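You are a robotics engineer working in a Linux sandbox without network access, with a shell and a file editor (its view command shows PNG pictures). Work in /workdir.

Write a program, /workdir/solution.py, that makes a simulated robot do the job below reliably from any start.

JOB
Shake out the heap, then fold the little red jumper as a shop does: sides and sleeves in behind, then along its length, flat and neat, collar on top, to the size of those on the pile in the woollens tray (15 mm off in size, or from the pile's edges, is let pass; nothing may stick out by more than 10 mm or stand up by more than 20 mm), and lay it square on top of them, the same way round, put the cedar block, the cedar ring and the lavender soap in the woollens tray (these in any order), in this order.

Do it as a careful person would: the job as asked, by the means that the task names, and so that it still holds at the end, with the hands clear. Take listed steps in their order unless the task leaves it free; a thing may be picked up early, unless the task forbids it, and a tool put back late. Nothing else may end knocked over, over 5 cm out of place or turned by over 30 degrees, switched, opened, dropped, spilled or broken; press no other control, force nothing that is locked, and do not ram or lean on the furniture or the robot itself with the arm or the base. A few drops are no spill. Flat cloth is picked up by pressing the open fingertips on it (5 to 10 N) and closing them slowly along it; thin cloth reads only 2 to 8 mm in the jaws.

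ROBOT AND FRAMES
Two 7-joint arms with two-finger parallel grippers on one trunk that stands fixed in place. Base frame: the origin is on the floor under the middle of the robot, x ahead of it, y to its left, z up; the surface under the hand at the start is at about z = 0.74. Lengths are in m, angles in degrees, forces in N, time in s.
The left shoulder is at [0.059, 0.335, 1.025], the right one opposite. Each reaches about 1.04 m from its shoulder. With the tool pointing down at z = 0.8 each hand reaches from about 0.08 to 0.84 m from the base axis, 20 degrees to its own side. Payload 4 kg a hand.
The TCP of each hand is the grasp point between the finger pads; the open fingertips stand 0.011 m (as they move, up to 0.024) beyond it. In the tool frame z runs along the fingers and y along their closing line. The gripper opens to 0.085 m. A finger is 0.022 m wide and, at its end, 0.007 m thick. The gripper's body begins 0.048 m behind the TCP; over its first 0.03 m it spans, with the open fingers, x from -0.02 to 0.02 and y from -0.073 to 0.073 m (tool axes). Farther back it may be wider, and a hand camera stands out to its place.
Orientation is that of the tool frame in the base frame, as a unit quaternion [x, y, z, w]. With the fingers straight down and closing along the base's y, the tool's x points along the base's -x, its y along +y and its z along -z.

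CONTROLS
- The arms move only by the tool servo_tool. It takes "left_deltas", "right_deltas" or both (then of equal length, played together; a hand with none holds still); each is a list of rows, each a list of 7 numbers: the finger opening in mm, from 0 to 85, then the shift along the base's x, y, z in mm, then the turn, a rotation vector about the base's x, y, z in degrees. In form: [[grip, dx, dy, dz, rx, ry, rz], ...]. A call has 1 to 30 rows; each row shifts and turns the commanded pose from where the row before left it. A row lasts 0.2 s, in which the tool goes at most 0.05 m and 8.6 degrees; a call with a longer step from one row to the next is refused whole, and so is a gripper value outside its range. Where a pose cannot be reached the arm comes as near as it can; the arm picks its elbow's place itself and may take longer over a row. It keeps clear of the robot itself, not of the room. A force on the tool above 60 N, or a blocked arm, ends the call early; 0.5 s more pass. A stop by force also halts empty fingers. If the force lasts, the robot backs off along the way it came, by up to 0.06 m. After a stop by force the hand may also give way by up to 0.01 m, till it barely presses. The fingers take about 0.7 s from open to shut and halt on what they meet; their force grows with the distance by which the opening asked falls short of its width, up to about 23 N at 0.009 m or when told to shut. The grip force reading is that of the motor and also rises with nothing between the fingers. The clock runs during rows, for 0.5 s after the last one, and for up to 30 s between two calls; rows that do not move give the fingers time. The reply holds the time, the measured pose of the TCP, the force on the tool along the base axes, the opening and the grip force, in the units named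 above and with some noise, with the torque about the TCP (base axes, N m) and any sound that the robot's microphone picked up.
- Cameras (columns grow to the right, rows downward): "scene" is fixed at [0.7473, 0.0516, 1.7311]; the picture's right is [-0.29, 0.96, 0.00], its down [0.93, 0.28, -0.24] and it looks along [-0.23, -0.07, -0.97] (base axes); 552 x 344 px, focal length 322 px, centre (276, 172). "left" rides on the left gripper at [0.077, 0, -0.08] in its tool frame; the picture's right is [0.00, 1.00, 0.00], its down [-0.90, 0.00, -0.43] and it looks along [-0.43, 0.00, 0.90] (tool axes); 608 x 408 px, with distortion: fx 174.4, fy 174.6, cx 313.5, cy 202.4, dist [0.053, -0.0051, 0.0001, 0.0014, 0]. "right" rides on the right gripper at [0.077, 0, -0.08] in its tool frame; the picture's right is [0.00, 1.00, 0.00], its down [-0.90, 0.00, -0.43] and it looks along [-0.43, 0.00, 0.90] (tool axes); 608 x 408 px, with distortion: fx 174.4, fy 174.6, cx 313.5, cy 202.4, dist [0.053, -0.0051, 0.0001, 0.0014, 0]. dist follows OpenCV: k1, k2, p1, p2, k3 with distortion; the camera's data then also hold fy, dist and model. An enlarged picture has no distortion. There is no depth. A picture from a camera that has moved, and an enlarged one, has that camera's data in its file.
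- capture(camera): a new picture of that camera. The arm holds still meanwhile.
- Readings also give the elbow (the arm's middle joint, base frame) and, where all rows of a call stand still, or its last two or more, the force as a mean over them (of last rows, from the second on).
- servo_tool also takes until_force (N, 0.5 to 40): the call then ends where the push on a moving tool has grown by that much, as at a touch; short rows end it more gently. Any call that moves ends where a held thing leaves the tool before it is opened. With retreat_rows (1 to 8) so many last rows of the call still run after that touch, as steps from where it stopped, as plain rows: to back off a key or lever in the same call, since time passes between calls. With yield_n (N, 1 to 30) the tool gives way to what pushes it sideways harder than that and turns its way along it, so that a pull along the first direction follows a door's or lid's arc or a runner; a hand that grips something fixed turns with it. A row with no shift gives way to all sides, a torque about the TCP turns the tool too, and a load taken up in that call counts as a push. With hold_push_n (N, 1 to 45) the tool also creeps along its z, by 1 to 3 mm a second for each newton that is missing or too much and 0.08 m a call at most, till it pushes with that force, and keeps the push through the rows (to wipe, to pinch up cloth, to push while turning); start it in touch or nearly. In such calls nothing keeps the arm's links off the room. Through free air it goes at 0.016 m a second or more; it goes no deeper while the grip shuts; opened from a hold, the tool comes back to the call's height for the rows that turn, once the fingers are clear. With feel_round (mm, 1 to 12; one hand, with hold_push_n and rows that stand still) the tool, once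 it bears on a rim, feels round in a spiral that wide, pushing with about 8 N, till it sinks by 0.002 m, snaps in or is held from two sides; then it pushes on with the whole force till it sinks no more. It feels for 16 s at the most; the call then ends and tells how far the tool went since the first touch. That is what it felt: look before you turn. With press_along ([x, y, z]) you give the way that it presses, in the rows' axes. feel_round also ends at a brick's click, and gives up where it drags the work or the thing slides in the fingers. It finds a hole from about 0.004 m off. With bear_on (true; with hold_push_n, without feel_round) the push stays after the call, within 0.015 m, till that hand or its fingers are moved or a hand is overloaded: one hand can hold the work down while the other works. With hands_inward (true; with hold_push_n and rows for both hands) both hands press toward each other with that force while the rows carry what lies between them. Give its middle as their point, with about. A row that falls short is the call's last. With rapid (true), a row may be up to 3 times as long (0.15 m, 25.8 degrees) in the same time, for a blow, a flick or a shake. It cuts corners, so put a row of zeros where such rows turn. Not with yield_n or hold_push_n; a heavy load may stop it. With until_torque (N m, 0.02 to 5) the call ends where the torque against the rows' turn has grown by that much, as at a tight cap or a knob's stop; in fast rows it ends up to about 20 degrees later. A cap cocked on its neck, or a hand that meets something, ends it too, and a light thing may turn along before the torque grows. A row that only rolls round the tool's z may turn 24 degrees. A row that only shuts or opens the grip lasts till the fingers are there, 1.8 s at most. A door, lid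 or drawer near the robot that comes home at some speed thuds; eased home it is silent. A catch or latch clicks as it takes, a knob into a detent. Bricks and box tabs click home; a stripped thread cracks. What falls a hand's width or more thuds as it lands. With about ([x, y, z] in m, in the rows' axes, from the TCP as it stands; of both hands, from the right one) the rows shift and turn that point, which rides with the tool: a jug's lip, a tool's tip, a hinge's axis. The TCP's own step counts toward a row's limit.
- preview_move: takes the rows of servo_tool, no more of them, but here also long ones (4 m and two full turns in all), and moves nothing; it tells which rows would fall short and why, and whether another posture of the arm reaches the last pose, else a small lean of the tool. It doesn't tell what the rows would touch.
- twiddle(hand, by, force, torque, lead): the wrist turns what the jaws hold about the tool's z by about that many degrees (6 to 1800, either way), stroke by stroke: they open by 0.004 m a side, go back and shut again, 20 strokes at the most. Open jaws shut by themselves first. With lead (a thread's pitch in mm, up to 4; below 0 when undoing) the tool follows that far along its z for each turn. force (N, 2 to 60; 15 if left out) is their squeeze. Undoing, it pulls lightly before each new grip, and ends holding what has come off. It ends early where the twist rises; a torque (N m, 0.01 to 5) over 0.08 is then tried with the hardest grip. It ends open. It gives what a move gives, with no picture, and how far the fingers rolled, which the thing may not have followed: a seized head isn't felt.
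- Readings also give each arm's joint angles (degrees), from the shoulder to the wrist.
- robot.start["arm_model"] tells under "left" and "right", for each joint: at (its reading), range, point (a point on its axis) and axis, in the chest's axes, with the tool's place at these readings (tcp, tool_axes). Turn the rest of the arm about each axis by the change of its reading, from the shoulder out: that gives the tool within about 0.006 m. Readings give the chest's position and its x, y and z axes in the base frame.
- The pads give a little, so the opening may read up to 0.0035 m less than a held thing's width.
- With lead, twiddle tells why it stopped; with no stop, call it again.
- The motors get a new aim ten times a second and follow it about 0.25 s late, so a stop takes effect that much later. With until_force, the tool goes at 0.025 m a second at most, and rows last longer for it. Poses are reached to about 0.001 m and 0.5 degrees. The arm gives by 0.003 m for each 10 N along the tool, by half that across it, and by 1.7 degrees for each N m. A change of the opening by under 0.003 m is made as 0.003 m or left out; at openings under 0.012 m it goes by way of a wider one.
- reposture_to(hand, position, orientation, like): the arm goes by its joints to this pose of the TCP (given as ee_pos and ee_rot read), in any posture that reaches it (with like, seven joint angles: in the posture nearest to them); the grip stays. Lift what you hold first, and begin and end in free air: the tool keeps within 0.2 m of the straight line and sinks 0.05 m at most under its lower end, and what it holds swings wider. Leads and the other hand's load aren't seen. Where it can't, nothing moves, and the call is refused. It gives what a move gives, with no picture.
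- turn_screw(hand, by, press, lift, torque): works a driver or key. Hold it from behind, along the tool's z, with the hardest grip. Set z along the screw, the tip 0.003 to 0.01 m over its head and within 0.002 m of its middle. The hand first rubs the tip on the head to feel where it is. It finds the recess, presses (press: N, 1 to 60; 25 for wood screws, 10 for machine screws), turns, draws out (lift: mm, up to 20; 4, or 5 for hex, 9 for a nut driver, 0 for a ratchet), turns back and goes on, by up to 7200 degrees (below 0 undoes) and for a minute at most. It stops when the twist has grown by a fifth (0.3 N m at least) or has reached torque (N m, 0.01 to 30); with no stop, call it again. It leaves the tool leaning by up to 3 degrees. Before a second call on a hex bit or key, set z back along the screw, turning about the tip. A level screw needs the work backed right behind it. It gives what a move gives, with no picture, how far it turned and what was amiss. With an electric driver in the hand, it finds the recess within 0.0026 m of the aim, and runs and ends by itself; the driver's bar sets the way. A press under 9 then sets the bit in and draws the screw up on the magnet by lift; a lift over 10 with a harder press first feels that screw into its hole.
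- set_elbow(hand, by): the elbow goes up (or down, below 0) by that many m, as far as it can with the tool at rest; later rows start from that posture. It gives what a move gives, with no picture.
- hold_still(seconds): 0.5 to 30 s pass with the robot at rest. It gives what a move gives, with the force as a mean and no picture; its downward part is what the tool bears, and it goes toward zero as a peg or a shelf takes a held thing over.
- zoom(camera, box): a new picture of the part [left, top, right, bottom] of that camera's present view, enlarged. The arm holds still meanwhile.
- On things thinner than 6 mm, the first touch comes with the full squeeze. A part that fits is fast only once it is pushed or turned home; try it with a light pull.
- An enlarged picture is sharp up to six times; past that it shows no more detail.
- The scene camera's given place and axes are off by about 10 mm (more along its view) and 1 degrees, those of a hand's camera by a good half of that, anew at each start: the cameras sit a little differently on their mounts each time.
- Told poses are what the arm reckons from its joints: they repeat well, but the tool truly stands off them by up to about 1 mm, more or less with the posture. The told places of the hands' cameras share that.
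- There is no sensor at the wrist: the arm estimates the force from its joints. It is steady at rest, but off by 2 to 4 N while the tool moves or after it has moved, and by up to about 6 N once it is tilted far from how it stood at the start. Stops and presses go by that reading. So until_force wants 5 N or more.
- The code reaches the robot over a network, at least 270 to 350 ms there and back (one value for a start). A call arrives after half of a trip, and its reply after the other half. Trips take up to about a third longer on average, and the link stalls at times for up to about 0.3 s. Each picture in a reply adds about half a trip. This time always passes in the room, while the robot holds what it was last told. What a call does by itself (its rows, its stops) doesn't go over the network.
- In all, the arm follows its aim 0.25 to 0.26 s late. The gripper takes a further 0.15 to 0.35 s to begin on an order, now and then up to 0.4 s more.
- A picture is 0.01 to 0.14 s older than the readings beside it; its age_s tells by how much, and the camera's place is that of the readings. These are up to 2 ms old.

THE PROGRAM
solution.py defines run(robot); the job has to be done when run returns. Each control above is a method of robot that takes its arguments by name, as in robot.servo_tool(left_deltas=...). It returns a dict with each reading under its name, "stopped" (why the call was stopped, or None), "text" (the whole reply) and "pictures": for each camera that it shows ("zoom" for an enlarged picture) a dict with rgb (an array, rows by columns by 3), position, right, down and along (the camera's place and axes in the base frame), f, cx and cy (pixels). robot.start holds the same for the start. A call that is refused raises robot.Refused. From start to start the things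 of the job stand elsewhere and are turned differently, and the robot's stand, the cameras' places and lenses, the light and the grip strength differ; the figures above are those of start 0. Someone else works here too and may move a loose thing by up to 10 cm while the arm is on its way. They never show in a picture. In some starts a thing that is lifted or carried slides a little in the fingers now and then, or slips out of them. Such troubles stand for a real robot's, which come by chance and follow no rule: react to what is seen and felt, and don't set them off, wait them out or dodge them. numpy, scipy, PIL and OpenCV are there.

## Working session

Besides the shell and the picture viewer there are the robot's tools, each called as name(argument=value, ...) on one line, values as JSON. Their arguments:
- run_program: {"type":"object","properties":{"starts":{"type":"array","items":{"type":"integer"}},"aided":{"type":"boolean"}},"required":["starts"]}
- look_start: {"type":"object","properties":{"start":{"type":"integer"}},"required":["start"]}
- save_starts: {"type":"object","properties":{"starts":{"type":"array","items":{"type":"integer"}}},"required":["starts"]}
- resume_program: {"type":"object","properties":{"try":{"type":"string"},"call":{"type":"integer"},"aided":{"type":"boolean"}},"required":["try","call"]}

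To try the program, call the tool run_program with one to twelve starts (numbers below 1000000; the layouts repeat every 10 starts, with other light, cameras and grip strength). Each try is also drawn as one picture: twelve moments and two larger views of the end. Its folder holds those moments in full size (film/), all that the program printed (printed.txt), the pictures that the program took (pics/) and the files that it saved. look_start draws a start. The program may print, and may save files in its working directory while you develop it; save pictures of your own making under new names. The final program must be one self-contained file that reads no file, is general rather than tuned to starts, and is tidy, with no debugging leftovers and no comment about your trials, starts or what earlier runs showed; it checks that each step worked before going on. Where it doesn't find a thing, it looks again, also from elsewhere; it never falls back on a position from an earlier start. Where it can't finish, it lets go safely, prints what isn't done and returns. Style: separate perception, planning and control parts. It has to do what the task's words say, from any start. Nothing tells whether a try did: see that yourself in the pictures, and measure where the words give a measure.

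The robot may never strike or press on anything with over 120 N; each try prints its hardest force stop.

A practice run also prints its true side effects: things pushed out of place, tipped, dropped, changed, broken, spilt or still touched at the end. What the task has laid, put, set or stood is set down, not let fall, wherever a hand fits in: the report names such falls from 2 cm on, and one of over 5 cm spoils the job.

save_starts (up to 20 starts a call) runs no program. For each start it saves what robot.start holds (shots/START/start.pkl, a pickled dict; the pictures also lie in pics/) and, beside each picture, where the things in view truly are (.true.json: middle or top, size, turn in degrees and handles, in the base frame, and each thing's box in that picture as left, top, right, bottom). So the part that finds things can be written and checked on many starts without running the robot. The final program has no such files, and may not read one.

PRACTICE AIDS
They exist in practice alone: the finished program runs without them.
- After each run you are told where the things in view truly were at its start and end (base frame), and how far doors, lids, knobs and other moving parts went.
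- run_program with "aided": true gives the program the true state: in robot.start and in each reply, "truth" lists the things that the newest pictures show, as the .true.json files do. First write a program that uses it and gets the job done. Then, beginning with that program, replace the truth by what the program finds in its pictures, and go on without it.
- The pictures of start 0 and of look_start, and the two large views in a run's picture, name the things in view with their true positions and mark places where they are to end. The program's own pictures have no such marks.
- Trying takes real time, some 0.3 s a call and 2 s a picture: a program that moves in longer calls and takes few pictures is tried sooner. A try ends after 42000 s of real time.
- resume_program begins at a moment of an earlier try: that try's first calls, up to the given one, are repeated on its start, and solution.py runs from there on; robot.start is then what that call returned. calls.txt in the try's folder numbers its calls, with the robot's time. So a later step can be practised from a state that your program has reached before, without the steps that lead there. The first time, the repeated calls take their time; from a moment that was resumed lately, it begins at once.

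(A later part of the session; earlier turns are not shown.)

```bash
cd /workdir/dev; cat src/00_head.py src/10_camera.py src/15_things.py src/17_tray.py
```

```text
"""Shake out a jumper, fold it, lay it on the pile and put the small things in the tray.

Parts: geometry, perception (pictures in, measures out), planning (measures in,
hand paths out), control (hand paths to the robot) and the job that ties them up.
Lengths are in metres, angles in degrees and finger openings in millimetres.
"""
import time
from contextlib import contextmanager
from dataclasses import dataclass, replace
from functools import partial

import cv2
import numpy as np
from scipy import ndimage
from scipy.optimize import least_squares
from scipy.spatial.transform import Rotation

HANDS = ("left", "right")
OTHER = {"left": "right", "right": "left"}
SIDE = {"left": 1, "right": -1}
SHOULDER = {"left": np.array([0.059, 0.335, 1.025]), "right": np.array([0.059, -0.335, 1.025])}
TABLE = 0.74
UP = np.array([0.0, 0.0, 1.0])


class Setback(Exception):
    """A step did not come out as it should."""


# ---------------------------------------------------------------- geometry

def norm(v):
    return float(np.linalg.norm(v))


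def unit(v):
    return np.asarray(v, float) / (norm(v) + 1e-12)


def azimuth(v):
    return float(np.degrees(np.arctan2(v[1], v[0])))


def heading(angle):
    return np.array([np.cos(np.radians(angle)), np.sin(np.radians(angle))])


def wrap(angle, period=360):
    return (angle + period / 2) % period - period / 2


def above(xy, height):
    return np.array([xy[0], xy[1], TABLE + height])


@dataclass
class Frame:
    """A frame on the table: v runs along the azimuth `angle`, u to the left of that."""
    origin: np.ndarray
    angle: float

    @property
    def axes(self):
        return np.array([heading(self.angle + 90), heading(self.angle)])

    def world(self, uv):
        return self.origin + np.asarray(uv, float) @ self.axes

    def local(self, xy):
        return (np.asarray(xy, float)[..., :2] - self.origin) @ self.axes.T


# -------------------------------------------------------------- perception

class View:
    """A picture with its camera; `mount` (turn, shift) corrects the camera's told place."""

    def __init__(self, picture, mount=np.zeros(6)):
        self.picture = picture
        self.rgb = picture["rgb"]
        told = np.array([picture["right"], picture["down"], picture["along"]]).T
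        self.axes = told @ Rotation.from_rotvec(mount[:3]).as_matrix()
        self.position = picture["position"] + told @ mount[3:]
        self.focal = np.array([picture["f"], picture.get("fy", picture["f"])])
        self.centre = np.array([picture["cx"], picture["cy"]]) - 0.5
        self.dist = np.array(picture.get("dist", np.zeros(5)), float)

    def project(self, points):
        p = (np.atleast_2d(points) - self.position) @ self.axes
        x, y = (p[:, :2] / np.maximum(p[:, 2:], 1e-3)).T
        k1, k2, p1, p2, k3 = self.dist
        r2 = np.minimum(x * x + y * y, 6.0)
        gain = 1 + r2 * (k1 + r2 * (k2 + r2 * k3))
        bent = np.c_[x * gain + 2 * p1 * x * y + p2 * (r2 + 2 * x * x),
                     y * gain + 2 * p2 * x * y + p1 * (r2 + 2 * y * y)]
        return bent * self.focal + self.centre

    def rays(self, pixels):
        flat = ((np.asarray(pixels, float) - self.centre) / self.focal).reshape(-1, 1, 2)
        xy = cv2.undistortPoints(flat, np.eye(3), self.dist).reshape(-1, 2)
        return np.c_[xy, np.ones(len(xy))] @ self.axes.T

    def on_plane(self, pixels, height):
        rays = self.rays(pixels)
        along = (TABLE + height - self.position[2]) / np.minimum(rays[:, 2:], -1e-3)
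        return (self.position + rays * along)[:, :2]

    def box(self, points):
        """The part of the picture that holds these points."""
        pixels = self.project(points)
        size = np.array(self.rgb.shape[1::-1])
        low = np.clip(pixels.min(0), 0, size - 20)
        high = np.clip(pixels.max(0), low + 20, size)
        return [int(v) for v in (*low, *high)]


class Plan:
    """A view redrawn as seen from straight above: rows run along v, columns along u."""

    def __init__(self, view, frame, u_range, v_range, height, step=0.001):
        self.view, self.frame, self.step, self.height = view, frame, step, height
        self.corner = np.array([u_range[0], v_range[0]])
        self.uv = np.stack(np.meshgrid(np.arange(*u_range, step), np.arange(*v_range, step)), -1)
        self.rgb, self.seen = self.redrawn(view, height)

    def redrawn(self, view, height):
        """The colours that a view gives the cells if they lie at that height, and which of them it sees."""
        xy = self.frame.world(self.uv.reshape(-1, 2))
        pixels = view.project(np.c_[xy, np.full(len(xy), TABLE + height)]).reshape(self.uv.shape).astype(np.float32)
        seen = np.all((pixels >= 0) & (pixels <= np.array(view.rgb.shape[1::-1]) - 1), axis=-1)
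        return cv2.remap(view.rgb.astype(np.float32), pixels, None, cv2.INTER_LINEAR), seen

    def world(self, cells):
        """Table points of cells given as (column, row)."""
        return self.frame.world(self.corner + np.asarray(cells, float) * self.step)

    def points(self, mask):
        return self.frame.world(self.uv[mask])

    def sample(self, layer, xy):
        cells = (self.frame.local(xy) - self.corner) / self.step
        return ndimage.map_coordinates(layer.astype(np.float32), [cells[..., 1], cells[..., 0]], order=1)


BASE = Frame(np.zeros(2), 0.0)


def disc(radius):
    return cv2.getStructuringElement(cv2.MORPH_ELLIPSE, (2 * int(radius) + 1,) * 2)


def opened(mask, radius):
    return cv2.morphologyEx(mask.astype(np.uint8), cv2.MORPH_OPEN, disc(radius)) > 0


def closed(mask, radius):
    return cv2.morphologyEx(mask.astype(np.uint8), cv2.MORPH_CLOSE, disc(radius)) > 0


def grown(mask, radius):
    return cv2.dilate(mask.astype(np.uint8), disc(radius)) > 0


def largest(mask):
    count, labels, stats, _ = cv2.connectedComponentsWithStats(mask.astype(np.uint8))
    return labels == 1 + np.argmax(stats[1:, cv2.CC_STAT_AREA]) if count > 1 else mask


def tints(plan):
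    """How much redder and how much bluer than the table each cell is."""
    logs = np.log(cv2.GaussianBlur(plan.rgb, (0, 0), 1.0) + 4)
    red, blue = logs[..., 0] - logs[..., 1], logs[..., 2] - logs[..., 1]
    pale = plan.seen & (np.abs(red) < 0.17) & (logs[..., 1] > np.log(45))
    if not pale.any():
        return red, blue
    return red - np.median(red[pale]), blue - np.median(blue[pale])


@dataclass
class Thing:
    """A small thing: its middle on the table and the azimuth of its long side."""
    name: str
    xy: np.ndarray
    angle: float
    pixel: np.ndarray
    view: View


THING_SIZE = {"cedar block": (0.045, 0.028, 0.020), "cedar ring": (0.037, 0.037, 0.017),
              "lavender soap": (0.050, 0.032, 0.020)}
THING_MIDDLE = 0.0095
ROUNDING = 0.003     # what the rounded edges take off the outline


def silhouette(plan, name, xy, angle, floor):
    """The cells that a small thing would cover if it lay there."""
    length, width, height = np.array(THING_SIZE[name]) - ROUNDING
    if name == "cedar ring":
        outline = length / 2 * heading(np.arange(0, 360, 15)).T
    else:
        outline = np.array([[1, 1], [1, -1], [-1, -1], [-1, 1]]) * [width / 2, length / 2]
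    eye, level = plan.view.position[:2], plan.view.position[2] - TABLE
    points = np.vstack([eye + (Frame(xy, angle).world(outline) - eye) * (level - plan.height) / (level - z)
                        for z in (floor + ROUNDING / 2, floor + ROUNDING / 2 + height)])
    cells = np.round(16 * (plan.frame.local(points) - plan.corner) / plan.step).astype(np.int32)
    return cv2.fillConvexPoly(np.zeros(plan.seen.shape, np.uint8), cv2.convexHull(cells), 1, shift=4) > 0


def things_in(plan, lavender, cedar, least_fit=0.78):
    """The small things that these two masks of a plan show whole."""
    floor, lit = plan.height - THING_MIDDLE, plan.seen & (plan.rgb.max(-1) > 26)
    things = []
    for names, mask in ((["lavender soap"], lavender), (["cedar block", "cedar ring"], cedar)):
        count, labels, stats, _ = cv2.connectedComponentsWithStats(opened(lit & mask, 2).astype(np.uint8))
        for label in range(1, count):
            left, top, columns, rows, area = stats[label]
            if not 500 < area < 3800:
                continue
            u, v = plan.corner + np.array([left + columns / 2, top + rows / 2]) * plan.step
            patch = Plan(plan.view, plan.frame, (u - 0.05, u + 0.05), (v - 0.05, v + 0.05), plan.height)
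            solid = ndimage.binary_fill_holes(plan.sample(labels == label, plan.frame.world(patch.uv)) > 0.5)
            if not patch.seen[grown(solid, 3)].all():
                continue
            xy = patch.points(solid).mean(0)
            fits = []
            for name in names:
                for angle in [0] if name == "cedar ring" else range(0, 180, 3):
                    shape = silhouette(patch, name, xy, angle, floor)
                    fits.append(((shape & solid).sum() / (shape | solid).sum(), name, angle))
            fit, name, angle = max(fits)
            if fit > least_fit:
                things.append(Thing(name, xy, angle, plan.view.project(above(xy, plan.height))[0], plan.view))
    return things


def find_things(view):
    """The small things on the table."""
    plan = Plan(view, BASE, (-0.45, 0.35), (0.5, 0.92), THING_MIDDLE)
    red, blue = tints(plan)
    return things_in(plan, blue > 0.2, red > 0.33)


def calibrate(sightings):
    """How each hand camera sits on its mount, from (hand, thing) sightings out of several poses."""
    places, groups = [], []
    for _, thing in sightings:
        near = [i for i, place in enumerate(places) if norm(place - thing.xy) < 0.033]
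        groups.append(near[0] if near else len(places))
        if not near:
            places.append(thing.xy)
    spread = np.tile([0.009] * 3 + [0.004] * 3, 2)

    def misfit(x):
        mounts = dict(zip(HANDS, x[:12].reshape(2, 6)))
        misses = [View(thing.view.picture, mounts[hand]).on_plane([thing.pixel], THING_MIDDLE)[0]
                  - x[12:].reshape(-1, 2)[group] for (hand, thing), group in zip(sightings, groups)]
        return np.r_[np.ravel(misses) / 0.0007, 0.5 * x[:12] / spread]

    fit = least_squares(misfit, np.r_[np.zeros(12), np.ravel(places)], loss="soft_l1", x_scale=0.005)
    fit = least_squares(misfit, fit.x, loss="cauchy", f_scale=1.5, x_scale=0.005)
    return dict(zip(HANDS, fit.x[:12].reshape(2, 6)))


@dataclass
class Box:
    """A rectangle on the table; its size is given along u and along v of its frame."""
    frame: Frame
    size: np.ndarray

    def corners(self, margin=0.0):
        return self.frame.world(np.array([[1, 1], [1, -1], [-1, -1], [-1, 1]]) * (self.size / 2 + margin))

    def contains(self, xy, margin=0.0):
        return bool(np.all(np.abs(self.frame.local(xy)) < self.size / 2 + margin))

    def right_of(self, xy, margin):
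        """The point, moved out to the rectangle's right if it is nearer than the margin."""
        return self.frame.world([-self.size[0] / 2 - margin, self.frame.local(xy)[1]]) if self.contains(xy, margin) else xy

    def carried(self, before, after):
        """The rectangle after a frame that bears it has gone from `before` to `after`."""
        angle = self.frame.angle + after.angle - before.angle
        return Box(Frame(after.world(before.local(self.frame.origin)), angle), self.size)


def fit_box(plan, mask, near=0.0):
    """The rectangle that the mask's sides follow, its v axis within 45 degrees of `near`."""
    outline = max(cv2.findContours(mask.astype(np.uint8), cv2.RETR_EXTERNAL, cv2.CHAIN_APPROX_NONE)[0], key=len)
    points = plan.world(outline[:, 0])
    angle = near + wrap(-cv2.minAreaRect(outline)[2] - near + plan.frame.angle, 90)
    uv = Frame(np.zeros(2), angle).local(points)

    def gaps(x):
        return (np.abs(Frame(x[:2], x[2]).local(points)) - x[3:] / 2).max(1) / 0.001

    fit = least_squares(gaps, [*plan.points(mask).mean(0), angle, *np.ptp(uv, axis=0)],
                        loss="soft_l1", x_scale=[0.01, 0.01, 5, 0.01, 0.01]).x
    return Box(Frame(fit[:2], fit[2]), fit[3:] + plan.step)


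TRAY_RIM, TRAY_FLOOR, TRAY_WALL = 0.022, 0.005, 0.006
PILE_TOP, PILE_EDGE, FOLDED_THICKNESS = 0.056, 0.04, 0.026
PILE_ROUNDING = 0.007       # what the shaded, rounded edges take off the pile's outline


def wood_mask(plan):
    red, blue = tints(plan)
    return plan.seen & (red > 0.1) & (red < 0.5) & (blue < -0.25)


def find_tray(view):
    """The tray's rim, or None."""
    plan = Plan(view, BASE, (-0.2, 0.245), (0.245, 0.66), TRAY_RIM)
    wood = largest(opened(closed(wood_mask(plan), 3), 1))
    if wood.sum() * plan.step ** 2 < 0.012:
        return None
    hull = cv2.convexHull(np.argwhere(wood)[:, ::-1].astype(np.int32))
    tray = fit_box(plan, cv2.fillConvexPoly(np.zeros(wood.shape, np.uint8), hull, 1) > 0)
    return tray if np.all((tray.size > 0.24) & (tray.size < 0.32)) else None


def find_pile(view, tray):
    """The top jumper of the pile, or None."""
    plan = Plan(view, tray.frame, (-0.2, 0.2), (-0.2, 0.2), PILE_EDGE)
    rim = view.on_plane(view.project([above(xy, TRAY_RIM) for xy in tray.corners(-0.003)]), PILE_EDGE)
    cells = np.round((plan.frame.local(rim) - plan.corner) / plan.step).astype(np.int32)
    inside = cv2.fillConvexPoly(np.zeros(plan.seen.shape, np.uint8), cells, 1) > 0
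    red, _ = tints(plan)
    green = plan.rgb[..., 1]
    middle = np.linalg.norm(plan.uv, axis=-1) < 0.04
    knit = inside & (red < 0.6 * np.median(red[middle]) + 0.4 * np.percentile(red[inside], 75))
    knit &= green > 0.45 * np.median(green[middle])
    knit = largest(opened(ndimage.binary_fill_holes(closed(opened(knit, 2), 4)), 8))
    if not knit.any():
        return None
    pile = fit_box(plan, knit)
    return Box(pile.frame, pile.size + PILE_ROUNDING) if np.all((pile.size > 0.15) & (pile.size < 0.22)) else None


def things_in_tray(view, tray):
    """The small things in the tray's free strip, told from its floor by their colours."""
    half = tray.size / 2 - TRAY_WALL / 2
    plan = Plan(view, tray.frame, (half[0] - 0.086, half[0]), (-half[1], half[1]), TRAY_FLOOR + THING_MIDDLE)
    red, blue = (tint - np.median(tint) for tint in tints(plan))
    cedar = ndimage.binary_fill_holes((red > 0.16) & (plan.rgb[..., 0] > 0.38 * np.median(plan.rgb[..., 0])))
    return things_in(plan, blue > 0.45, opened(cedar, 5), 0.66)
```

```bash
cd /workdir/dev; cat src/20_cloth.py
```

```text
# The jumper lying flat, in a frame at the middle of its hem with v toward the collar.
HEM_WIDTH = 0.257
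HALF_BODY = np.array([[0.1285, 0], [0.131, 0.035], [0.149, 0.12], [0.152, 0.206], [0.128, 0.316],
                      [0.061, 0.352], [0.047, 0.369], [0, 0.356]])
NECK_BASE, COLLAR_TIP, COLLAR_TOP = HALF_BODY[5:]
WAIST = np.linspace(0.02, 0.13, 12)     # places along v that the sleeves keep clear of
STRIP_SPREAD = 0.0045   # how much wider the chest comes to lie when it is folded over the rest
FINGERS_BELOW = 0.09    # in focal lengths under the middle of a hand's picture, its own fingers begin


class Cloth:
    """The jumper's outline as seen from above."""

    def __init__(self, view, height, step=0.0015):
        self.view = view
        self.plan = Plan(view, BASE, (-1.15, 0.3), (0.15, 0.95), height, step)
        red, _ = tints(self.plan)
        self.red = opened(closed(self.plan.seen & (red > 0.42) & (self.plan.rgb[..., 0] > 16), 2), 1)
        self.mask = largest(self.red)
        self.points = self.plan.points(self.mask)
        self.area = len(self.points) * step ** 2

    def covers(self, xy):
        return self.plan.sample(self.mask, xy) > 0.5

    def outline(self):
        lines = cv2.findContours(self.mask.astype(np.uint8), cv2.RETR_EXTERNAL, cv2.CHAIN_APPROX_NONE)[0]
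        return self.plan.world(max(lines, key=len)[:, 0])

    def edge(self, start, direction, reach):
        """How far from `start` the cloth ends toward an azimuth (`reach` if it doesn't)."""
        steps = np.arange(0, reach, 0.001)
        bare = ~self.covers(start + steps[:, None] * heading(direction))
        return steps[np.argmax(bare)] if bare.any() else reach

    def side(self, frame, side, places):
        """How far from the frame's v axis the cloth ends on one side, at each of these places along it."""
        return np.array([self.edge(frame.world([0, v]), frame.angle + 90 * side, 0.3) for v in places])

    def ends(self, frame, start, places):
        """Where along v the cloth ends behind and ahead of `start`, at each of these places across."""
        return np.array([[start + way * self.edge(frame.world([u, start]), frame.angle + 90 - 90 * way, 0.35)
                          for u in places] for way in (-1, 1)])

    def thickest(self):
        depth = cv2.distanceTransform(self.mask.astype(np.uint8), cv2.DIST_L2, 3)
        return self.plan.points(depth > 0.8 * depth.max()).mean(0)

    def lengthwise(self, near):
        """The azimuth of the cloth's long axis, pointing the way nearest to `near`."""
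        axis = np.linalg.eigh(np.cov(self.points.T))[1][:, 1]
        return near + wrap(azimuth(axis) - near, 180)

    def extent(self, frame):
        """The least and the greatest u and v that the cloth takes up in a frame."""
        return np.percentile(frame.local(self.outline()), [0.3, 99.7], axis=0)

    def differs(self, other, xy):
        """Whether a look from a hand over a place shows the cloth lying otherwise there."""
        near = np.linalg.norm(self.plan.uv - BASE.local(xy), axis=-1) < 0.05
        pixels = other.view.project([above(point, self.plan.height) for point in self.plan.points(near)])
        near[near] = pixels[:, 1] < other.view.centre[1] + FINGERS_BELOW * other.view.focal[1]
        return opened(near & other.plan.seen & (self.red != other.red), 6).any()

    def corners(self, leg=0.022):
        """The outline's outward corners, each with the direction in which it points."""
        line = self.outline()
        count = int(leg / self.plan.step)
        a, b = np.roll(line, count, 0) - line, np.roll(line, -count, 0) - line
        a, b = (side / (np.linalg.norm(side, axis=1, keepdims=True) + 1e-9) for side in (a, b))
        sharpness = np.sum(a * b, axis=1)
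        peaks = (sharpness > -0.62) & (sharpness == ndimage.maximum_filter1d(sharpness, count, mode="wrap"))
        found = [(line[i], -unit(a[i] + b[i])) for i in np.flatnonzero(peaks)]
        return [(xy, out) for xy, out in found if not self.covers((xy + 0.008 * out)[None])[0]]


@dataclass
class End:
    """The end of a strand of cloth: where to pinch it and the azimuth that it points to."""
    xy: np.ndarray
    angle: float


def strand_end(points, direction):
    """The end that lies farthest in a direction."""
    tip = points[np.argmax(points @ direction)]
    points = points[np.linalg.norm(points - tip, axis=1) < 0.11]
    close = np.linalg.norm(points - tip, axis=1) < 0.065
    for _ in range(3):
        behind = (points[close] @ direction).max() - points @ direction
        end, stem = points[close & (behind < 0.035)], points[(behind > 0.04) & (behind < 0.075)]
        if len(stem):
            direction = unit(direction + unit(end.mean(0) - stem.mean(0)))
    frame = Frame(end.mean(0), azimuth(direction))
    return End(frame.world([0, np.percentile(frame.local(end)[:, 1], 95) - 0.018]), frame.angle)


class Strand:
    """The jumper drawn out across the table, with its ends on the left and on the right and its nearest part."""

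    def __init__(self, cloth):
        self.cloth = cloth
        self.left, self.right, self.near = (strand_end(cloth.points, heading(angle)) for angle in (90, -90, 180))
        self.cuff_to_cuff = norm(self.left.xy - self.right.xy) > 0.61


@dataclass
class Hem:
    """The jumper's frame as its hem gives it, and the hem's width."""
    cloth: Cloth
    frame: Frame
    width: float


def find_hem(cloth, collarward):
    """The hem, with the body lying about that azimuth from it; None if no hem shows."""
    best, hem, corners = 1.25, None, cloth.corners()
    for a, a_out in corners:
        for b, b_out in corners:
            width, frame = norm(a - b), Frame((a + b) / 2, azimuth(a - b) - 90)
            if not 0.2 < width < 0.285 or abs(wrap(frame.angle - collarward)) > 45:
                continue
            across = np.linspace(-0.42, 0.42, 25) * width
            inside = np.mean([cloth.covers(frame.world(np.c_[across, 0 * across + v])) for v in (0.02, 0.04, 0.08)])
            outside = np.mean(cloth.covers(frame.world(np.c_[across, 0 * across - 0.015])))
            square = (a_out @ heading(frame.angle + 135) + b_out @ heading(frame.angle - 135)) / 2
            score = inside - outside + square - 8 * abs(width - HEM_WIDTH)
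            if score > best:
                best, hem = score, Hem(cloth, frame, width)
    return hem


def centred(cloth, frame, places):
    """The frame set true by the cloth's two sides at these places along it, and moved to its hem."""
    for _ in range(2):
        left, right = (cloth.side(frame, side, places) for side in (1, -1))
        shift, slope = least_squares(lambda x: x[0] + x[1] * places - (left - right) / 2, [0, 0],
                                     loss="soft_l1", f_scale=0.002).x
        frame = Frame(frame.world([shift, 0]), frame.angle + np.degrees(np.arctan(slope)))
    return Frame(frame.world([0, np.median(cloth.ends(frame, 0.1, np.linspace(-0.05, 0.05, 7))[0])]), frame.angle)


def hem_by_sides(cloth, laid):
    """The hem of a jumper laid in about that frame, as its sides give it; None if they don't."""
    frame = centred(cloth, laid, WAIST)
    width = sum(cloth.side(frame, side, [0.015])[0] for side in (1, -1))
    return Hem(cloth, frame, width) if 0.2 < width < 0.3 else None


def fit_collar(cloth, frame):
    """The jumper's frame as its collar and shoulders give it, and how badly their outline fits."""
    mask = cloth.mask.astype(np.uint8)
    depth = cv2.distanceTransform(mask, cv2.DIST_L2, 3) - cv2.distanceTransform(1 - mask, cv2.DIST_L2, 3)
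    depth = cv2.GaussianBlur(depth, (0, 0), 1) * cloth.plan.step
    half = HALF_BODY[4:] - COLLAR_TOP
    along = np.r_[0, np.cumsum(np.linalg.norm(np.diff(half, axis=0), axis=1))]
    half = np.transpose([np.interp(np.linspace(0.05, along[-1], 16), along, column) for column in half.T])
    outline = np.vstack([half, half * [-1, 1]])
    top = np.median(cloth.ends(frame, 0.2, [-0.02, 0, 0.02])[1])

    def placed(x):
        return Frame(frame.world([0.01 * x[0], top + 0.01 * x[1]]), frame.angle + 5 * x[2])

    best = min((least_squares(lambda x: cloth.plan.sample(depth, placed(x).world(outline)) / 0.002, [u, 0, 0],
                              loss="soft_l1", bounds=(-7, 7)) for u in np.linspace(-5, 5, 5)), key=lambda fit: fit.cost)
    collar = placed(best.x)
    return Frame(collar.world(-COLLAR_TOP), collar.angle), best.cost / len(outline)


def front_seam(view, frame, height):
    """How clearly the deep curve shows that the collar's seam has on the front alone."""
    plan = Plan(view, frame, (-0.09, 0.09), (0.24, 0.39), height)
    light = np.log(plan.rgb[..., 0] + 4)
    lines = np.clip(cv2.GaussianBlur(light, (0, 0), 4) - cv2.GaussianBlur(light, (0, 0), 1.3), -0.1, 0.1)
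    turns = np.radians(np.linspace(-42, 42, 31))
    shift, dip, radius = (values.reshape(-1, 1) for values in np.meshgrid(
        np.arange(-0.016, 0.017, 0.002), np.arange(0.028, 0.066, 0.001), [0.04, 0.05, 0.06, 0.07]))
    seams = np.stack([shift + 0.058 * np.sin(turns), NECK_BASE[1] - dip + radius * (1 - np.cos(turns))], -1)
    return float(np.percentile(plan.sample(lines, frame.world(seams)), 25, axis=1).max())


def shows_front(cloth, collar):
    return front_seam(cloth.view, collar, cloth.plan.height) > 0.012


def creased(cloth, collar, frame, u_range, v_range):
    """Whether the dark line of a pleat runs over that part of the cloth, the collar left out."""
    plan = Plan(cloth.view, frame, u_range, v_range, cloth.plan.height)
    light = cv2.GaussianBlur(np.log(plan.rgb[..., 0] + 4), (0, 0), 1.0)
    lines = cv2.GaussianBlur(cv2.morphologyEx(light, cv2.MORPH_BLACKHAT, disc(5)), (0, 0), 0.7)
    xy = frame.world(plan.uv)
    plain = ~grown(~cloth.covers(xy), 4) & (np.linalg.norm(collar.local(xy) - COLLAR_TOP, axis=-1) > 0.07)
    return largest(plain & (lines > 0.15)).sum() > 70


class FullLength:
    """The jumper lying at full length; its sides, at these places along it, give the frame of its hem."""

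    def __init__(self, cloth, frame, places):
        self.cloth = cloth
        self.hem = centred(cloth, frame, places)
        self.collar, misfit = fit_collar(cloth, self.hem)
        self.shows_collar = misfit < 1.7
        self.front_up = shows_front(cloth, self.collar)
        self.neck = self.hem.local(self.collar.world(COLLAR_TOP))

    def sides(self, places):
        """How far the cloth reaches to the left and to the right at these places along it."""
        return np.array([self.cloth.side(self.hem, side, places) for side in (1, -1)])


class Body(FullLength):
    """The jumper spread out, before any fold."""

    def __init__(self, hem):
        super().__init__(hem.cloth, hem.frame, WAIST)

    def lies_flat(self):
        places = np.linspace(0.03, 0.13, 6)
        narrow = (2 * np.interp(places, *HALF_BODY[:4, ::-1].T) - self.sides(places).sum(0)).max()
        return (self.shows_collar and narrow < 0.04 and abs(self.neck[0]) < 0.025 and self.neck[1] > 0.335
                and abs(self.collar.angle - self.hem.angle) < 12)

    @property
    def left(self):
        """Which side of the jumper, +1 or -1, is the one on the robot's left."""
        return 1 if abs(wrap(self.hem.angle)) < 90 else -1

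    def shoulder_bare(self):
        """Whether no sleeve lies on or under the left shoulder."""
        us = np.linspace(0.075, 0.118, 12)
        beyond = np.c_[self.left * us, np.interp(us, *HALF_BODY[5:3:-1].T) + 0.016]
        return not self.cloth.covers(self.collar.world(beyond)).any()

    def trailing_sleeve(self):
        """A place on the left sleeve where it trails past the shoulder, or None."""
        us = np.arange(0.055, 0.3, 0.001)
        for v in (0.395, 0.38, 0.365, 0.35):
            places = self.collar.world(np.c_[self.left * us, 0 * us + v])
            run = largest(self.cloth.covers(places)[None])[0]
            if run.sum() > 20:
                return places[run].mean(0)
        return None


def failed(checks):
    return [fault for fault, passed in checks.items() if not passed]


class Strip(FullLength):
    """The jumper with its sides folded in."""

    def __init__(self, cloth, collarward):
        angle = cloth.lengthwise(collarward)
        frame = Frame(cloth.points.mean(0) - 0.18 * heading(angle), angle)
        super().__init__(cloth, frame, np.linspace(0.03, 0.31, 29))
        self.chest = np.median(self.sides(np.linspace(0.2, 0.31, 12)), axis=1)
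        self.extent = cloth.extent(self.hem)
        self.middle = (self.chest[0] - self.chest[1] + self.extent[:, 0].sum()) / 4

    def faults(self, width):
        """What would keep it from making a neat packet of that width."""
        low, high = self.extent
        return failed({
            "the collar isn't on top": self.shows_collar and self.front_up,
            "the collar is off the middle": abs(self.neck[0]) < 0.014,
            "the strip is rucked up": self.neck[1] > 0.337
            and not creased(self.cloth, self.collar, self.hem, (-0.08, 0.08), (0.012, 0.34)),
            "the strip's width is off": abs(self.chest.sum() + STRIP_SPREAD - width) < 0.012,
            "something sticks out of the strip": max(np.array([high[0], -low[0]]) - self.chest) < 0.012
            and high[1] < self.neck[1] + 0.022})


def relief(plan, other):
    """The height of each cell of a plan, from how the knit matches in a second view, and where that is sure."""
    def knit(view, height):
        light = np.log(plan.redrawn(view, height)[0][..., 0] + 4)
        return cv2.GaussianBlur(light, (0, 0), 0.7) - cv2.GaussianBlur(light, (0, 0), 3)

    def mean(layer):
        return cv2.GaussianBlur(layer, (0, 0), 4)

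    heights = PILE_TOP + np.arange(0, 0.07, 0.001)
    pairs = ((knit(plan.view, height), knit(other, height)) for height in heights)
    match = np.array([mean(a * b) / np.sqrt(mean(a * a) * mean(b * b) + 1e-12) for a, b in pairs])
    best = heights[match.argmax(0)]
    smooth = ndimage.maximum_filter(best, 3) - ndimage.minimum_filter(best, 3) < 0.0045
    return best, smooth & (best < heights[-3]) & (match.max(0) > np.maximum(0.55, np.median(match, axis=0) + 0.3))


class Packet:
    """The folded jumper on the pile, from two views; its measures are in the pile's frame."""

    HEIGHT = PILE_TOP + 0.019       # of its outline

    def __init__(self, views, pile):
        cloth, frame = Cloth(views[0], self.HEIGHT), pile.frame
        self.cloth, self.pile, self.extent = cloth, pile, cloth.extent(frame)
        left, right = (np.median(cloth.side(frame, side, np.linspace(-0.06, 0.05, 12))) for side in (1, -1))
        across = np.linspace(-0.06, 0.06, 25)
        fold, far = cloth.ends(frame, 0, across + (left - right) / 2)
        self.edges = np.array([[-right, np.median(fold)], [left, np.percentile(far, 90) + 0.003]])
        self.skew = np.degrees(np.polyfit(across, fold, 1)[0])
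        self.collar = Frame(frame.world([(left - right) / 2, self.edges[1, 1] - COLLAR_TIP[1] - 0.005]), frame.angle)
        plan = Plan(views[0], frame, (-0.1, 0.1), (-0.1, 0.1), self.HEIGHT)
        heights, sure = relief(plan, views[1])
        sure = opened(sure & ~grown(~cloth.covers(frame.world(plan.uv)), 8), 3)
        self.heights, self.places = heights[sure], plan.points(sure)

    def bulge(self):
        """How far the highest part stands up, over the rest or over a jumper like those below, and where it is."""
        if not len(self.heights):
            return 0.0, self.pile.frame.origin
        top = np.argsort(self.heights)[int(0.995 * len(self.heights))]
        return self.heights[top] - min(np.median(self.heights), PILE_TOP + FOLDED_THICKNESS), self.places[top]

    def faults(self):
        size = self.pile.size
        return failed({
            "the collar isn't on top": shows_front(self.cloth, self.collar),
            "the packet is rucked up": not creased(self.cloth, self.collar, self.pile.frame, (-0.08, 0.08), (-0.075, 0.06)),
            "the packet's size is off": np.abs(np.ptp(self.edges, axis=0) - size).max() < 0.0105,
            "the packet isn't square on the pile": np.abs(np.abs(self.edges) - size / 2).max() < 0.011 and abs(self.skew) < 6,
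            "something sticks out of the packet": np.abs(self.extent - self.edges).max() < 0.009,
            "something stands up from the packet": self.bulge()[0] < 0.0195})
```

```bash
cd /workdir/dev; cat src/30_tool.py src/35_paths.py
```

```text
# ---------------------------------------------------------------- planning

UPPER_ARM, FOREARM = 0.421, 0.314
WRIST = 0.3095               # from the wrist's centre to the TCP
ARM_SPAN = (0.295, 0.705)    # the wrist stays between these distances from its shoulder
WRIST_BEND = 94              # and is bent no more than this
FAST, BRISK, EASY, SLOW = 0.12, 0.075, 0.045, 0.02   # metres a row


@dataclass
class Aim:
    """Where a hand is to be; what is None stays as it is."""
    pos: np.ndarray = None
    rot: Rotation = None
    grip: float = None


@dataclass
class Step:
    """A straight stretch of the path of one hand or both."""
    aims: dict
    speed: float = EASY
    rows: int = 1


def leant(rot, lean, toward):
    """The orientation with its fingers swung toward an azimuth."""
    x, y = heading(toward)
    return Rotation.from_rotvec(np.radians(lean) * np.array([y, -x, 0])) * rot


def tool(camera, lean=0.0, toward=None):
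    """Fingers down with the camera on the side of an azimuth, then leant toward that or another azimuth."""
    upright = Rotation.from_euler("z", camera, degrees=True) * Rotation.from_euler("x", 180, degrees=True)
    return leant(upright, lean, camera if toward is None else toward)


def camera_side(rot):
    return azimuth(rot.apply([0, 1, 0])) + 90


def outward(hand, xy):
    return azimuth(xy[:2] - SHOULDER[hand][:2])


def yaw(hand, aim):
    """The camera's azimuth, counted so that the last joint doesn't pass half a turn."""
    out = outward(hand, aim.pos)
    return out + wrap(camera_side(aim.rot) - out)


def reaches(hand, xy, rot):
    return ARM_SPAN[0] < norm(tips_at(xy, 0.03, rot) - WRIST * rot.apply(UP) - SHOULDER[hand]) < ARM_SPAN[1]


def within_reach(hand, pos, rot):
    """The orientation, leant from or toward the shoulder just as far as the arm's span and its wrist need."""
    out, fingers = pos - SHOULDER[hand], rot.apply(UP)
    leans = np.radians(np.arange(-100, 30, 0.25))
    angles = np.maximum(np.arccos(np.clip(fingers @ unit(out), -1, 1)) + leans, 0)
    ahead = norm(out) * np.cos(angles) - WRIST
    span = np.hypot(ahead, norm(out) * np.sin(angles))
    slant = np.arccos(np.clip((FOREARM ** 2 + span ** 2 - UPPER_ARM ** 2) / (2 * FOREARM * span), -1, 1))
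    easy = (ARM_SPAN[0] < span) & (span < ARM_SPAN[1]) & (np.arccos(ahead / span) - slant < np.radians(WRIST_BEND))
    lean = min(leans[easy], key=abs, default=leans[np.argmin(span)])
    return Rotation.from_rotvec(unit(np.cross(out, fingers)) * lean) * rot


def tip_reach(opening):
    """How far the fingertips stand beyond the TCP."""
    return float(np.interp(opening, [0, 20, 40, 60, 85], [0.0237, 0.0237, 0.0221, 0.0186, 0.0105]))


def tips_at(xy, height, rot, opening=0):
    """The TCP's place that brings the fingertips over xy with their lowest corner at that height."""
    corner = np.abs(rot.as_matrix()[2, :2]) @ [0.011, 0.007 + opening / 2000]
    return above(xy, height + corner) - tip_reach(opening) * rot.apply(UP)


def single(hand, xy, height, rot, grip=None):
    """One hand with its fingertips at a place."""
    for _ in range(4):
        rot = within_reach(hand, tips_at(xy, height, rot, grip or 0), rot)
    return {hand: Aim(tips_at(xy, height, rot, grip or 0), rot, grip)}


@dataclass
class Hold:
    """Cloth between both hands: where they took it, the azimuth of their line, which runs from the right hand
    to the left one, how far apart they are and the side of each one's camera, counted from that line."""
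    middle: np.ndarray
    line: float
    span: float
    cameras: dict

    def between(self, points, lean=12.0, pitch=0.0, grip=None):
        """The fingertips at points (x, y, height); they lean together and, by `pitch`, to the line's right."""
        line, aims = azimuth(points["left"] - points["right"]), {}
        for hand, point in points.items():
            rot = leant(tool(line + self.cameras[hand], lean, line + 90 + 90 * SIDE[hand]), pitch, line - 90)
            aims.update(single(hand, point[:2], point[2], rot, grip))
        return aims

    def at(self, middle, height, line=90.0, **how):
        half = self.span / 2 * heading(line)
        return self.between({hand: np.r_[middle + SIDE[hand] * half, height] for hand in HANDS}, **how)


def pause(hands, rows, grip=None):
    return Step({hand: Aim(grip=grip) for hand in hands}, rows=rows)


def raised(aims, by, grip=None):
    return {hand: Aim(aim.pos + by * UP, aim.rot, grip) for hand, aim in aims.items()}


def stirred(aims, turn=0.4):
    """The hands turned by a hair: in a row that only shuts, the arms would wait for the fingers."""
    return {hand: replace(aim, rot=Rotation.from_euler("z", turn, degrees=True) * aim.rot) for hand, aim in aims.items()}


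def shut(aims):
    return [Step(stirred(raised(aims, 0, 0))), pause(aims, 8)]


def let_go(aims, opening=28):
    """Opens the hands where they stand, and wider while they are still low, so that no cloth comes up with them."""
    wider = [Step(raised(aims, 0.012, 70), rows=3)] if opening < 50 else []
    return [pause(aims, 1, opening), *wider, pause(aims, 2), Step(raised(aims, 0.05, 85), 0.02), Step(raised(aims, 0.13))]


REST = Aim(np.array([0.40, 0.30, 1.05]), tool(-30, 10))


def lookout(xy):
    """A hand's pose for a picture of the table round a point."""
    return Aim(np.array([max(xy[0] - 0.05, 0.42), xy[1], 1.12]), tool(0, 7))


@dataclass
class Pinch:
    """A pinch of cloth: its middle on the table, the tool's orientation and the opening it starts from."""
    xy: np.ndarray
    rot: Rotation
    opening: float
    inward: float             # the azimuth in which a second try moves
    floor: float = -0.003     # the height that the fingertips are sent to

    def bolder(self):
        """The pinch for another try: wider, deeper and farther in."""
        return replace(self, xy=self.xy + 0.007 * heading(self.inward), floor=self.floor - 0.001,
                       opening=min(80, self.opening + 14))


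def pinch_tool(hand, xy, camera, lean=0.0):
    """Jaws level and the camera toward an azimuth, swung and leant from there as little as the reach needs."""
    off = wrap(outward(hand, xy) - camera, 180)
    choices = [(np.clip(off, -swing, swing), tilt) for swing in range(0, 61, 5) for tilt in range(-22, 44, 2)]
    for swing, tilt in sorted(choices, key=lambda choice: 2 * abs(choice[0]) + abs(choice[1] - lean)):
        if reaches(hand, xy, tool(camera + swing, tilt)):
            return tool(camera + swing, tilt)
    raise Setback(f"the {hand} hand can't reach the cloth")


def pinch_steps(pinches):
    """The step to a place over the cloth, those that go down onto it with open fingers
    and those that shut them slowly, the fingertips keeping their height."""
    def stage(part, lift=0.0, lagging=0.0):
        return {hand: Aim(tips_at(p.xy, p.floor + lift, p.rot, (part + lagging) * p.opening), p.rot, part * p.opening)
                for hand, p in pinches.items()}

    count = 4 if max(p.opening for p in pinches.values()) > 50 else 3
    closing = [Step(stirred(stage(1 - row / count, lagging=1 / count), 0.4 * (row % 2))) for row in range(1, count + 1)]
    return (Step(stage(1, 0.1), 0.1), [Step(stage(1, 0.04), EASY), Step(stage(1), SLOW)],
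            [*closing, Step(stage(0), rows=2)])


# --- shaking out and laying flat

LANE = 0.46          # the jumper is drawn out along this line across the table
FACING = {"left": 180, "right": 0}
HEM_NEAR, HEM_FAR = Frame(np.array([0.315, -0.325]), -8), Frame(np.array([0.68, -0.39]), 180)


def end_pinch(hand, end, camera, lean=0.0):
    """A pinch across the end of a strand of cloth, the camera as near an azimuth as that allows."""
    out = outward(hand, end.xy)
    camera = out + np.clip(wrap(camera - out) + np.clip(wrap(end.angle - camera, 180), -40, 40), -155, 155)
    return Pinch(end.xy, pinch_tool(hand, end.xy, camera, lean), 70, end.angle + 180)


def shake(at, height, times):
    """Up and down; `at` gives the hands' aims for a height."""
    top = at(height)
    return [Step(top, 0.1), *[pause(top, 1), Step(at(height - 0.1), FAST), pause(top, 1), Step(top, FAST)] * times]


def draw_path(start, height, shakes):
    """The right hand lets the jumper hang, shakes it and lays it down along the lane."""
    def hanging(h):
        return single("right", [LANE, -0.19 - height], h, tool(-90, 45))

    laid = single("right", [LANE, -0.2], 0.025, tool(-70, 15))
    return [Step(raised({"right": start}, 0.1), 0.06), *shake(hanging, height, shakes), pause(laid, 2),
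            Step(laid, BRISK), *let_go(laid, 70)]


def cuff_pinches(strand):
    return {"left": end_pinch("left", strand.left, -90, 15), "right": end_pinch("right", strand.right, 90)}


def cuff_path(hold, start):
    """Both hands spread the sleeves, shake the body down and lay it with the hem trailing toward the robot."""
    hold = replace(hold, span=np.clip(hold.span + 0.02, 0.64, 0.73), cameras=FACING)

    def spread(x, height):
        return hold.at([x, -0.16 - hold.span / 2], height, lean=12 - 25 * height, pitch=20)

    lay = [Step(spread(*place), 0.05) for place in ((0.29, 0.36), (0.49, 0.22), (0.655, 0.03))]
    return [Step(raised(start, 0.08), 0.06), *shake(lambda h: spread(0.40, h), 0.41, 2),
            Step(spread(0.29, 0.41), 0.05), pause(HANDS, 2), *lay, *let_go(lay[-1].aims, 50)]


def hem_pinches(hem):
    """Both hands across the hem, near its corners; a shallow pinch leaves the hem flat when it is let go."""
    line, pinches = 90 + wrap(hem.frame.angle, 180), {}
    for hand in HANDS:
        xy = hem.frame.world([0, 0.003]) + SIDE[hand] * (hem.width / 2 - 0.017) * heading(line)
        pinches[hand] = Pinch(xy, pinch_tool(hand, xy, line + FACING[hand], 10), 32, hem.frame.angle)
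    return pinches


def hem_path(hold, frame, goal):
    """Both hands lift the hem, shake the body and draw it out flat in the frame `goal`."""
    hold = replace(hold, span=HEM_WIDTH - 0.030)
    first, line = (90 + wrap(f.angle, 180) for f in (frame, goal))
    start = goal.world([0, 0.455])
    return [Step(hold.at(frame.world([0, 0.07]), 0.13, first), 0.06),
            *shake(lambda h: hold.at([0.45, -0.39], h, line, pitch=15), 0.53, 1),
            Step(hold.at(start, 0.47, line), 0.05), pause(HANDS, 1), Step(hold.at(start, 0.40, line), 0.04),
            *hem_landing(hold, goal, line)]


def hem_landing(hold, goal, line):
    """The hem is set down and let go. Its edge may cling to the outer fingers,
    so the inner ones pin it to the table while those move off."""
    def over(opening, height, grip):
        aims = hold.at(goal.world([0, 0.016 - opening / 2000]), height, line, grip=opening,
                       pitch=-10 * np.sign(heading(goal.angle)[0]))
        return {hand: replace(aim, grip=grip) for hand, aim in aims.items()}

    opening = [Step(over(width, -0.004, min(width + 11, 55))) for width in (3, 13, 24, 35, 46, 55)]
    return [Step(over(0, 0.012, 0), 0.055), Step(over(0, -0.003, 0), SLOW), *opening,
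            Step(over(60, 0.03, 55), SLOW), Step(over(85, 0.13, 85))]


def sleeve_pinch(body):
    """A pinch of the left sleeve where it trails past the shoulder."""
    hand, xy = "right" if body.left > 0 else "left", body.trailing_sleeve()
    if xy is None:
        raise Setback("a sleeve lies hidden at the shoulder")
    return {hand: Pinch(xy, pinch_tool(hand, xy, wrap(body.collar.angle, 180)), 70, body.collar.angle + 180)}


def sleeve_path(body, tray):
    """The hand that holds the left sleeve slides it out from the shoulder, short of the tray."""
    (hand, pinch), = sleeve_pinch(body).items()
    slide = [Step(single(hand, tray.right_of(body.collar.world([body.left * u, v]), 0.05), height, pinch.rot), 0.035)
             for u, v, height in ((0.2, 0.385, 0.02), (0.26, 0.345, 0.03))]
    return slide + let_go(slide[-1].aims, 50)


def retreat_path(aims, holding):
    """Of these hands, those holding cloth lay it down on the free side of the table; another goes along above."""
    x, y, _ = np.transpose([aims[hand].pos for hand in holding])
    across = np.array([LANE - x.mean(), min(max(0, -0.6 - y.mean()), -0.25 - y.max()), 0])
    high = {hand: Aim(np.r_[aim.pos[:2], max(aim.pos[2], TABLE + 0.35)], aim.rot) for hand, aim in aims.items()}
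    over = {hand: Aim(aim.pos + across, aim.rot) for hand, aim in high.items()}
    low = {hand: Aim(above(over[hand].pos, 0.07), over[hand].rot) for hand in holding}
    return [Step(high), Step(over), Step(low)]


# --- folding the sides in

@dataclass
class SideFold:
    """Both sides and sleeves go in behind in one move: the jumper, front up, is pinched at shoulder and hem
    on the one fold line and lifted, so that this side falls behind it. It is then lowered to and fro:
    the other sleeve is laid first, a little hemward, the other side over that, and the chest on top."""
    shoulder: tuple = (0.092, 0.320)    # where the hands pinch, (u, v)
    hem: tuple = (0.076, 0.020)
    opening: float = 44
    pull: float = 0.007                 # how far each hand draws the fold line taut
    sleeve_turn: float = 0.385          # the hands' heights as the sleeve's fold and the other side's fold touch down
    side_turn: tuple = (0.199, 0.156)
    speed: float = 0.04

    def pinches(self, body):
        side = body.left
        places = sorted([body.collar.world(np.multiply(self.shoulder, [side, 1])),
                         body.hem.world(np.multiply(self.hem, [side, 1]))], key=lambda xy: xy[0])
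        camera, middle = azimuth(places[1] - places[0]), np.mean(places, axis=0)
        return {hand: Pinch(xy, pinch_tool(hand, xy, camera), self.opening, azimuth(middle - xy))
                for hand, xy in zip(HANDS, places)}

    def path(self, hold, body):
        """The steps from the pinch on, and the frame in which they lay the strip."""
        frame, side = body.hem, body.left
        hands = ("right", "left") if side > 0 else ("left", "right")
        angle, middle, hemward = (-22, [0.47, -0.33], 0.03) if side > 0 else (60, [0.46, -0.38], 0.015)
        goal = Frame(middle - 0.18 * heading(angle), angle)
        half, hem_half = self.shoulder[0], self.hem[0]
        first = self.hem[1] - self.pull

        def at(frame, us, heights, shift=0.0):
            length = np.sqrt((hold.span + 2 * self.pull) ** 2 - np.ptp(us) ** 2 - np.ptp(heights) ** 2)
            return hold.between({hand: np.r_[frame.world([side * u, v - shift]), height] for hand, u, v, height
                                 in zip(hands, us, (first + length, first), heights)}, lean=0)

        def between(part):
            turned = frame.angle + part * wrap(goal.angle - frame.angle)
            centre = frame.world([0, 0.17]) + part * (goal.world([0, 0.17]) - frame.world([0, 0.17]))
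            return Frame(centre - 0.17 * heading(turned), turned)

        drop = self.side_turn[0] - self.side_turn[1]
        out = self.sleeve_turn - self.side_turn[0] - half
        start = out - (0.49 - self.sleeve_turn)
        count = 1 + int(abs(wrap(goal.angle - frame.angle)) / 15)
        lift = [Step(at(frame, (0.07, 0.05), (0.12, 0.12)), 0.06), Step(at(frame, (0, 0), (0.32, 0.32)), BRISK),
                *[Step(at(between(part), (start, start), [0.53] * 2, part * hemward), 0.07)
                  for part in np.arange(count + 1) / count],
                pause(HANDS, 3)]
        laid = at(goal, (half, hem_half), (0.02, 0.02))
        lay = [at(goal, (start, start), (0.49, 0.49 - drop / 2), hemward),
               at(goal, (out, out), (self.sleeve_turn, self.sleeve_turn - drop / 2), hemward),
               at(goal, (-half, -hem_half), self.side_turn), laid]
        return [*lift, *[Step(aims, self.speed) for aims in lay], *let_go(laid)], goal


# --- folding along the length, onto the pile

@dataclass
class LengthFold:
    """The strip is pinched at both edges half way along and lifted, so that its halves hang back to back.
    They are drawn onto the pile from its far side, the collar's half on top."""
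    top: float = 0.158                  # from the pinches to the top of the collar
    inset: float = 0.024
    opening: float = 80
    lean: float = 16
    landing: tuple = ((0.24, 0.19), (0.15, 0.14), (0.06, 0.07), (0.0, 0.025))    # (way still to go, height)
    ridge: float = -0.047               # where the hands end, from the pile's middle
    speed: float = 0.04

    def pinches(self, strip):
        frame, v = strip.hem, strip.neck[1] - self.top
        edges = np.minimum(np.median(strip.sides(v + np.linspace(-0.04, 0.04, 9)), axis=1), strip.chest)
        pinches = {}
        for (hand, side), edge in zip(SIDE.items(), edges):
            xy = frame.world([side * (edge - self.inset), v])
            pinches[hand] = Pinch(xy, pinch_tool(hand, xy, frame.angle - 90, 14 * side), self.opening,
                                  frame.angle - 90 * side)
        return pinches

    def path(self, hold, strip, pile):
        """The steps from the pinch on."""
        shift = strip.hem.local(hold.middle)[0] - strip.middle
        turn = hold.line - strip.hem.angle

        def over_pile(way, height):
            return hold.at(pile.world([shift, self.ridge + way]), PILE_TOP + height, pile.angle + turn, lean=self.lean)

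        lay = [Step(over_pile(*place), self.speed) for place in self.landing]
        return [Step(hold.at(hold.middle, 0.23, hold.line, lean=self.lean), self.speed),
                Step(over_pile(self.landing[0][0], 0.23), EASY), pause(HANDS, 3), *lay, *let_go(lay[-1].aims)]


PAT_PLACES = [(u, -0.048) for u in (0.066, 0.024, -0.024, -0.066)]


def pat_path(xy, pile, depth=0.004, opening=32):
    """The left hand's open fingertips press the packet down at a place."""
    def at(height):
        rot = tool(pile.angle - 90)
        return {"left": Aim(tips_at(xy, PILE_TOP + height, rot, opening), rot, opening)}

    return [Step(at(0.065), BRISK), Step(at(depth), 0.025), pause(["left"], 1), Step(at(0.065), EASY)]
```

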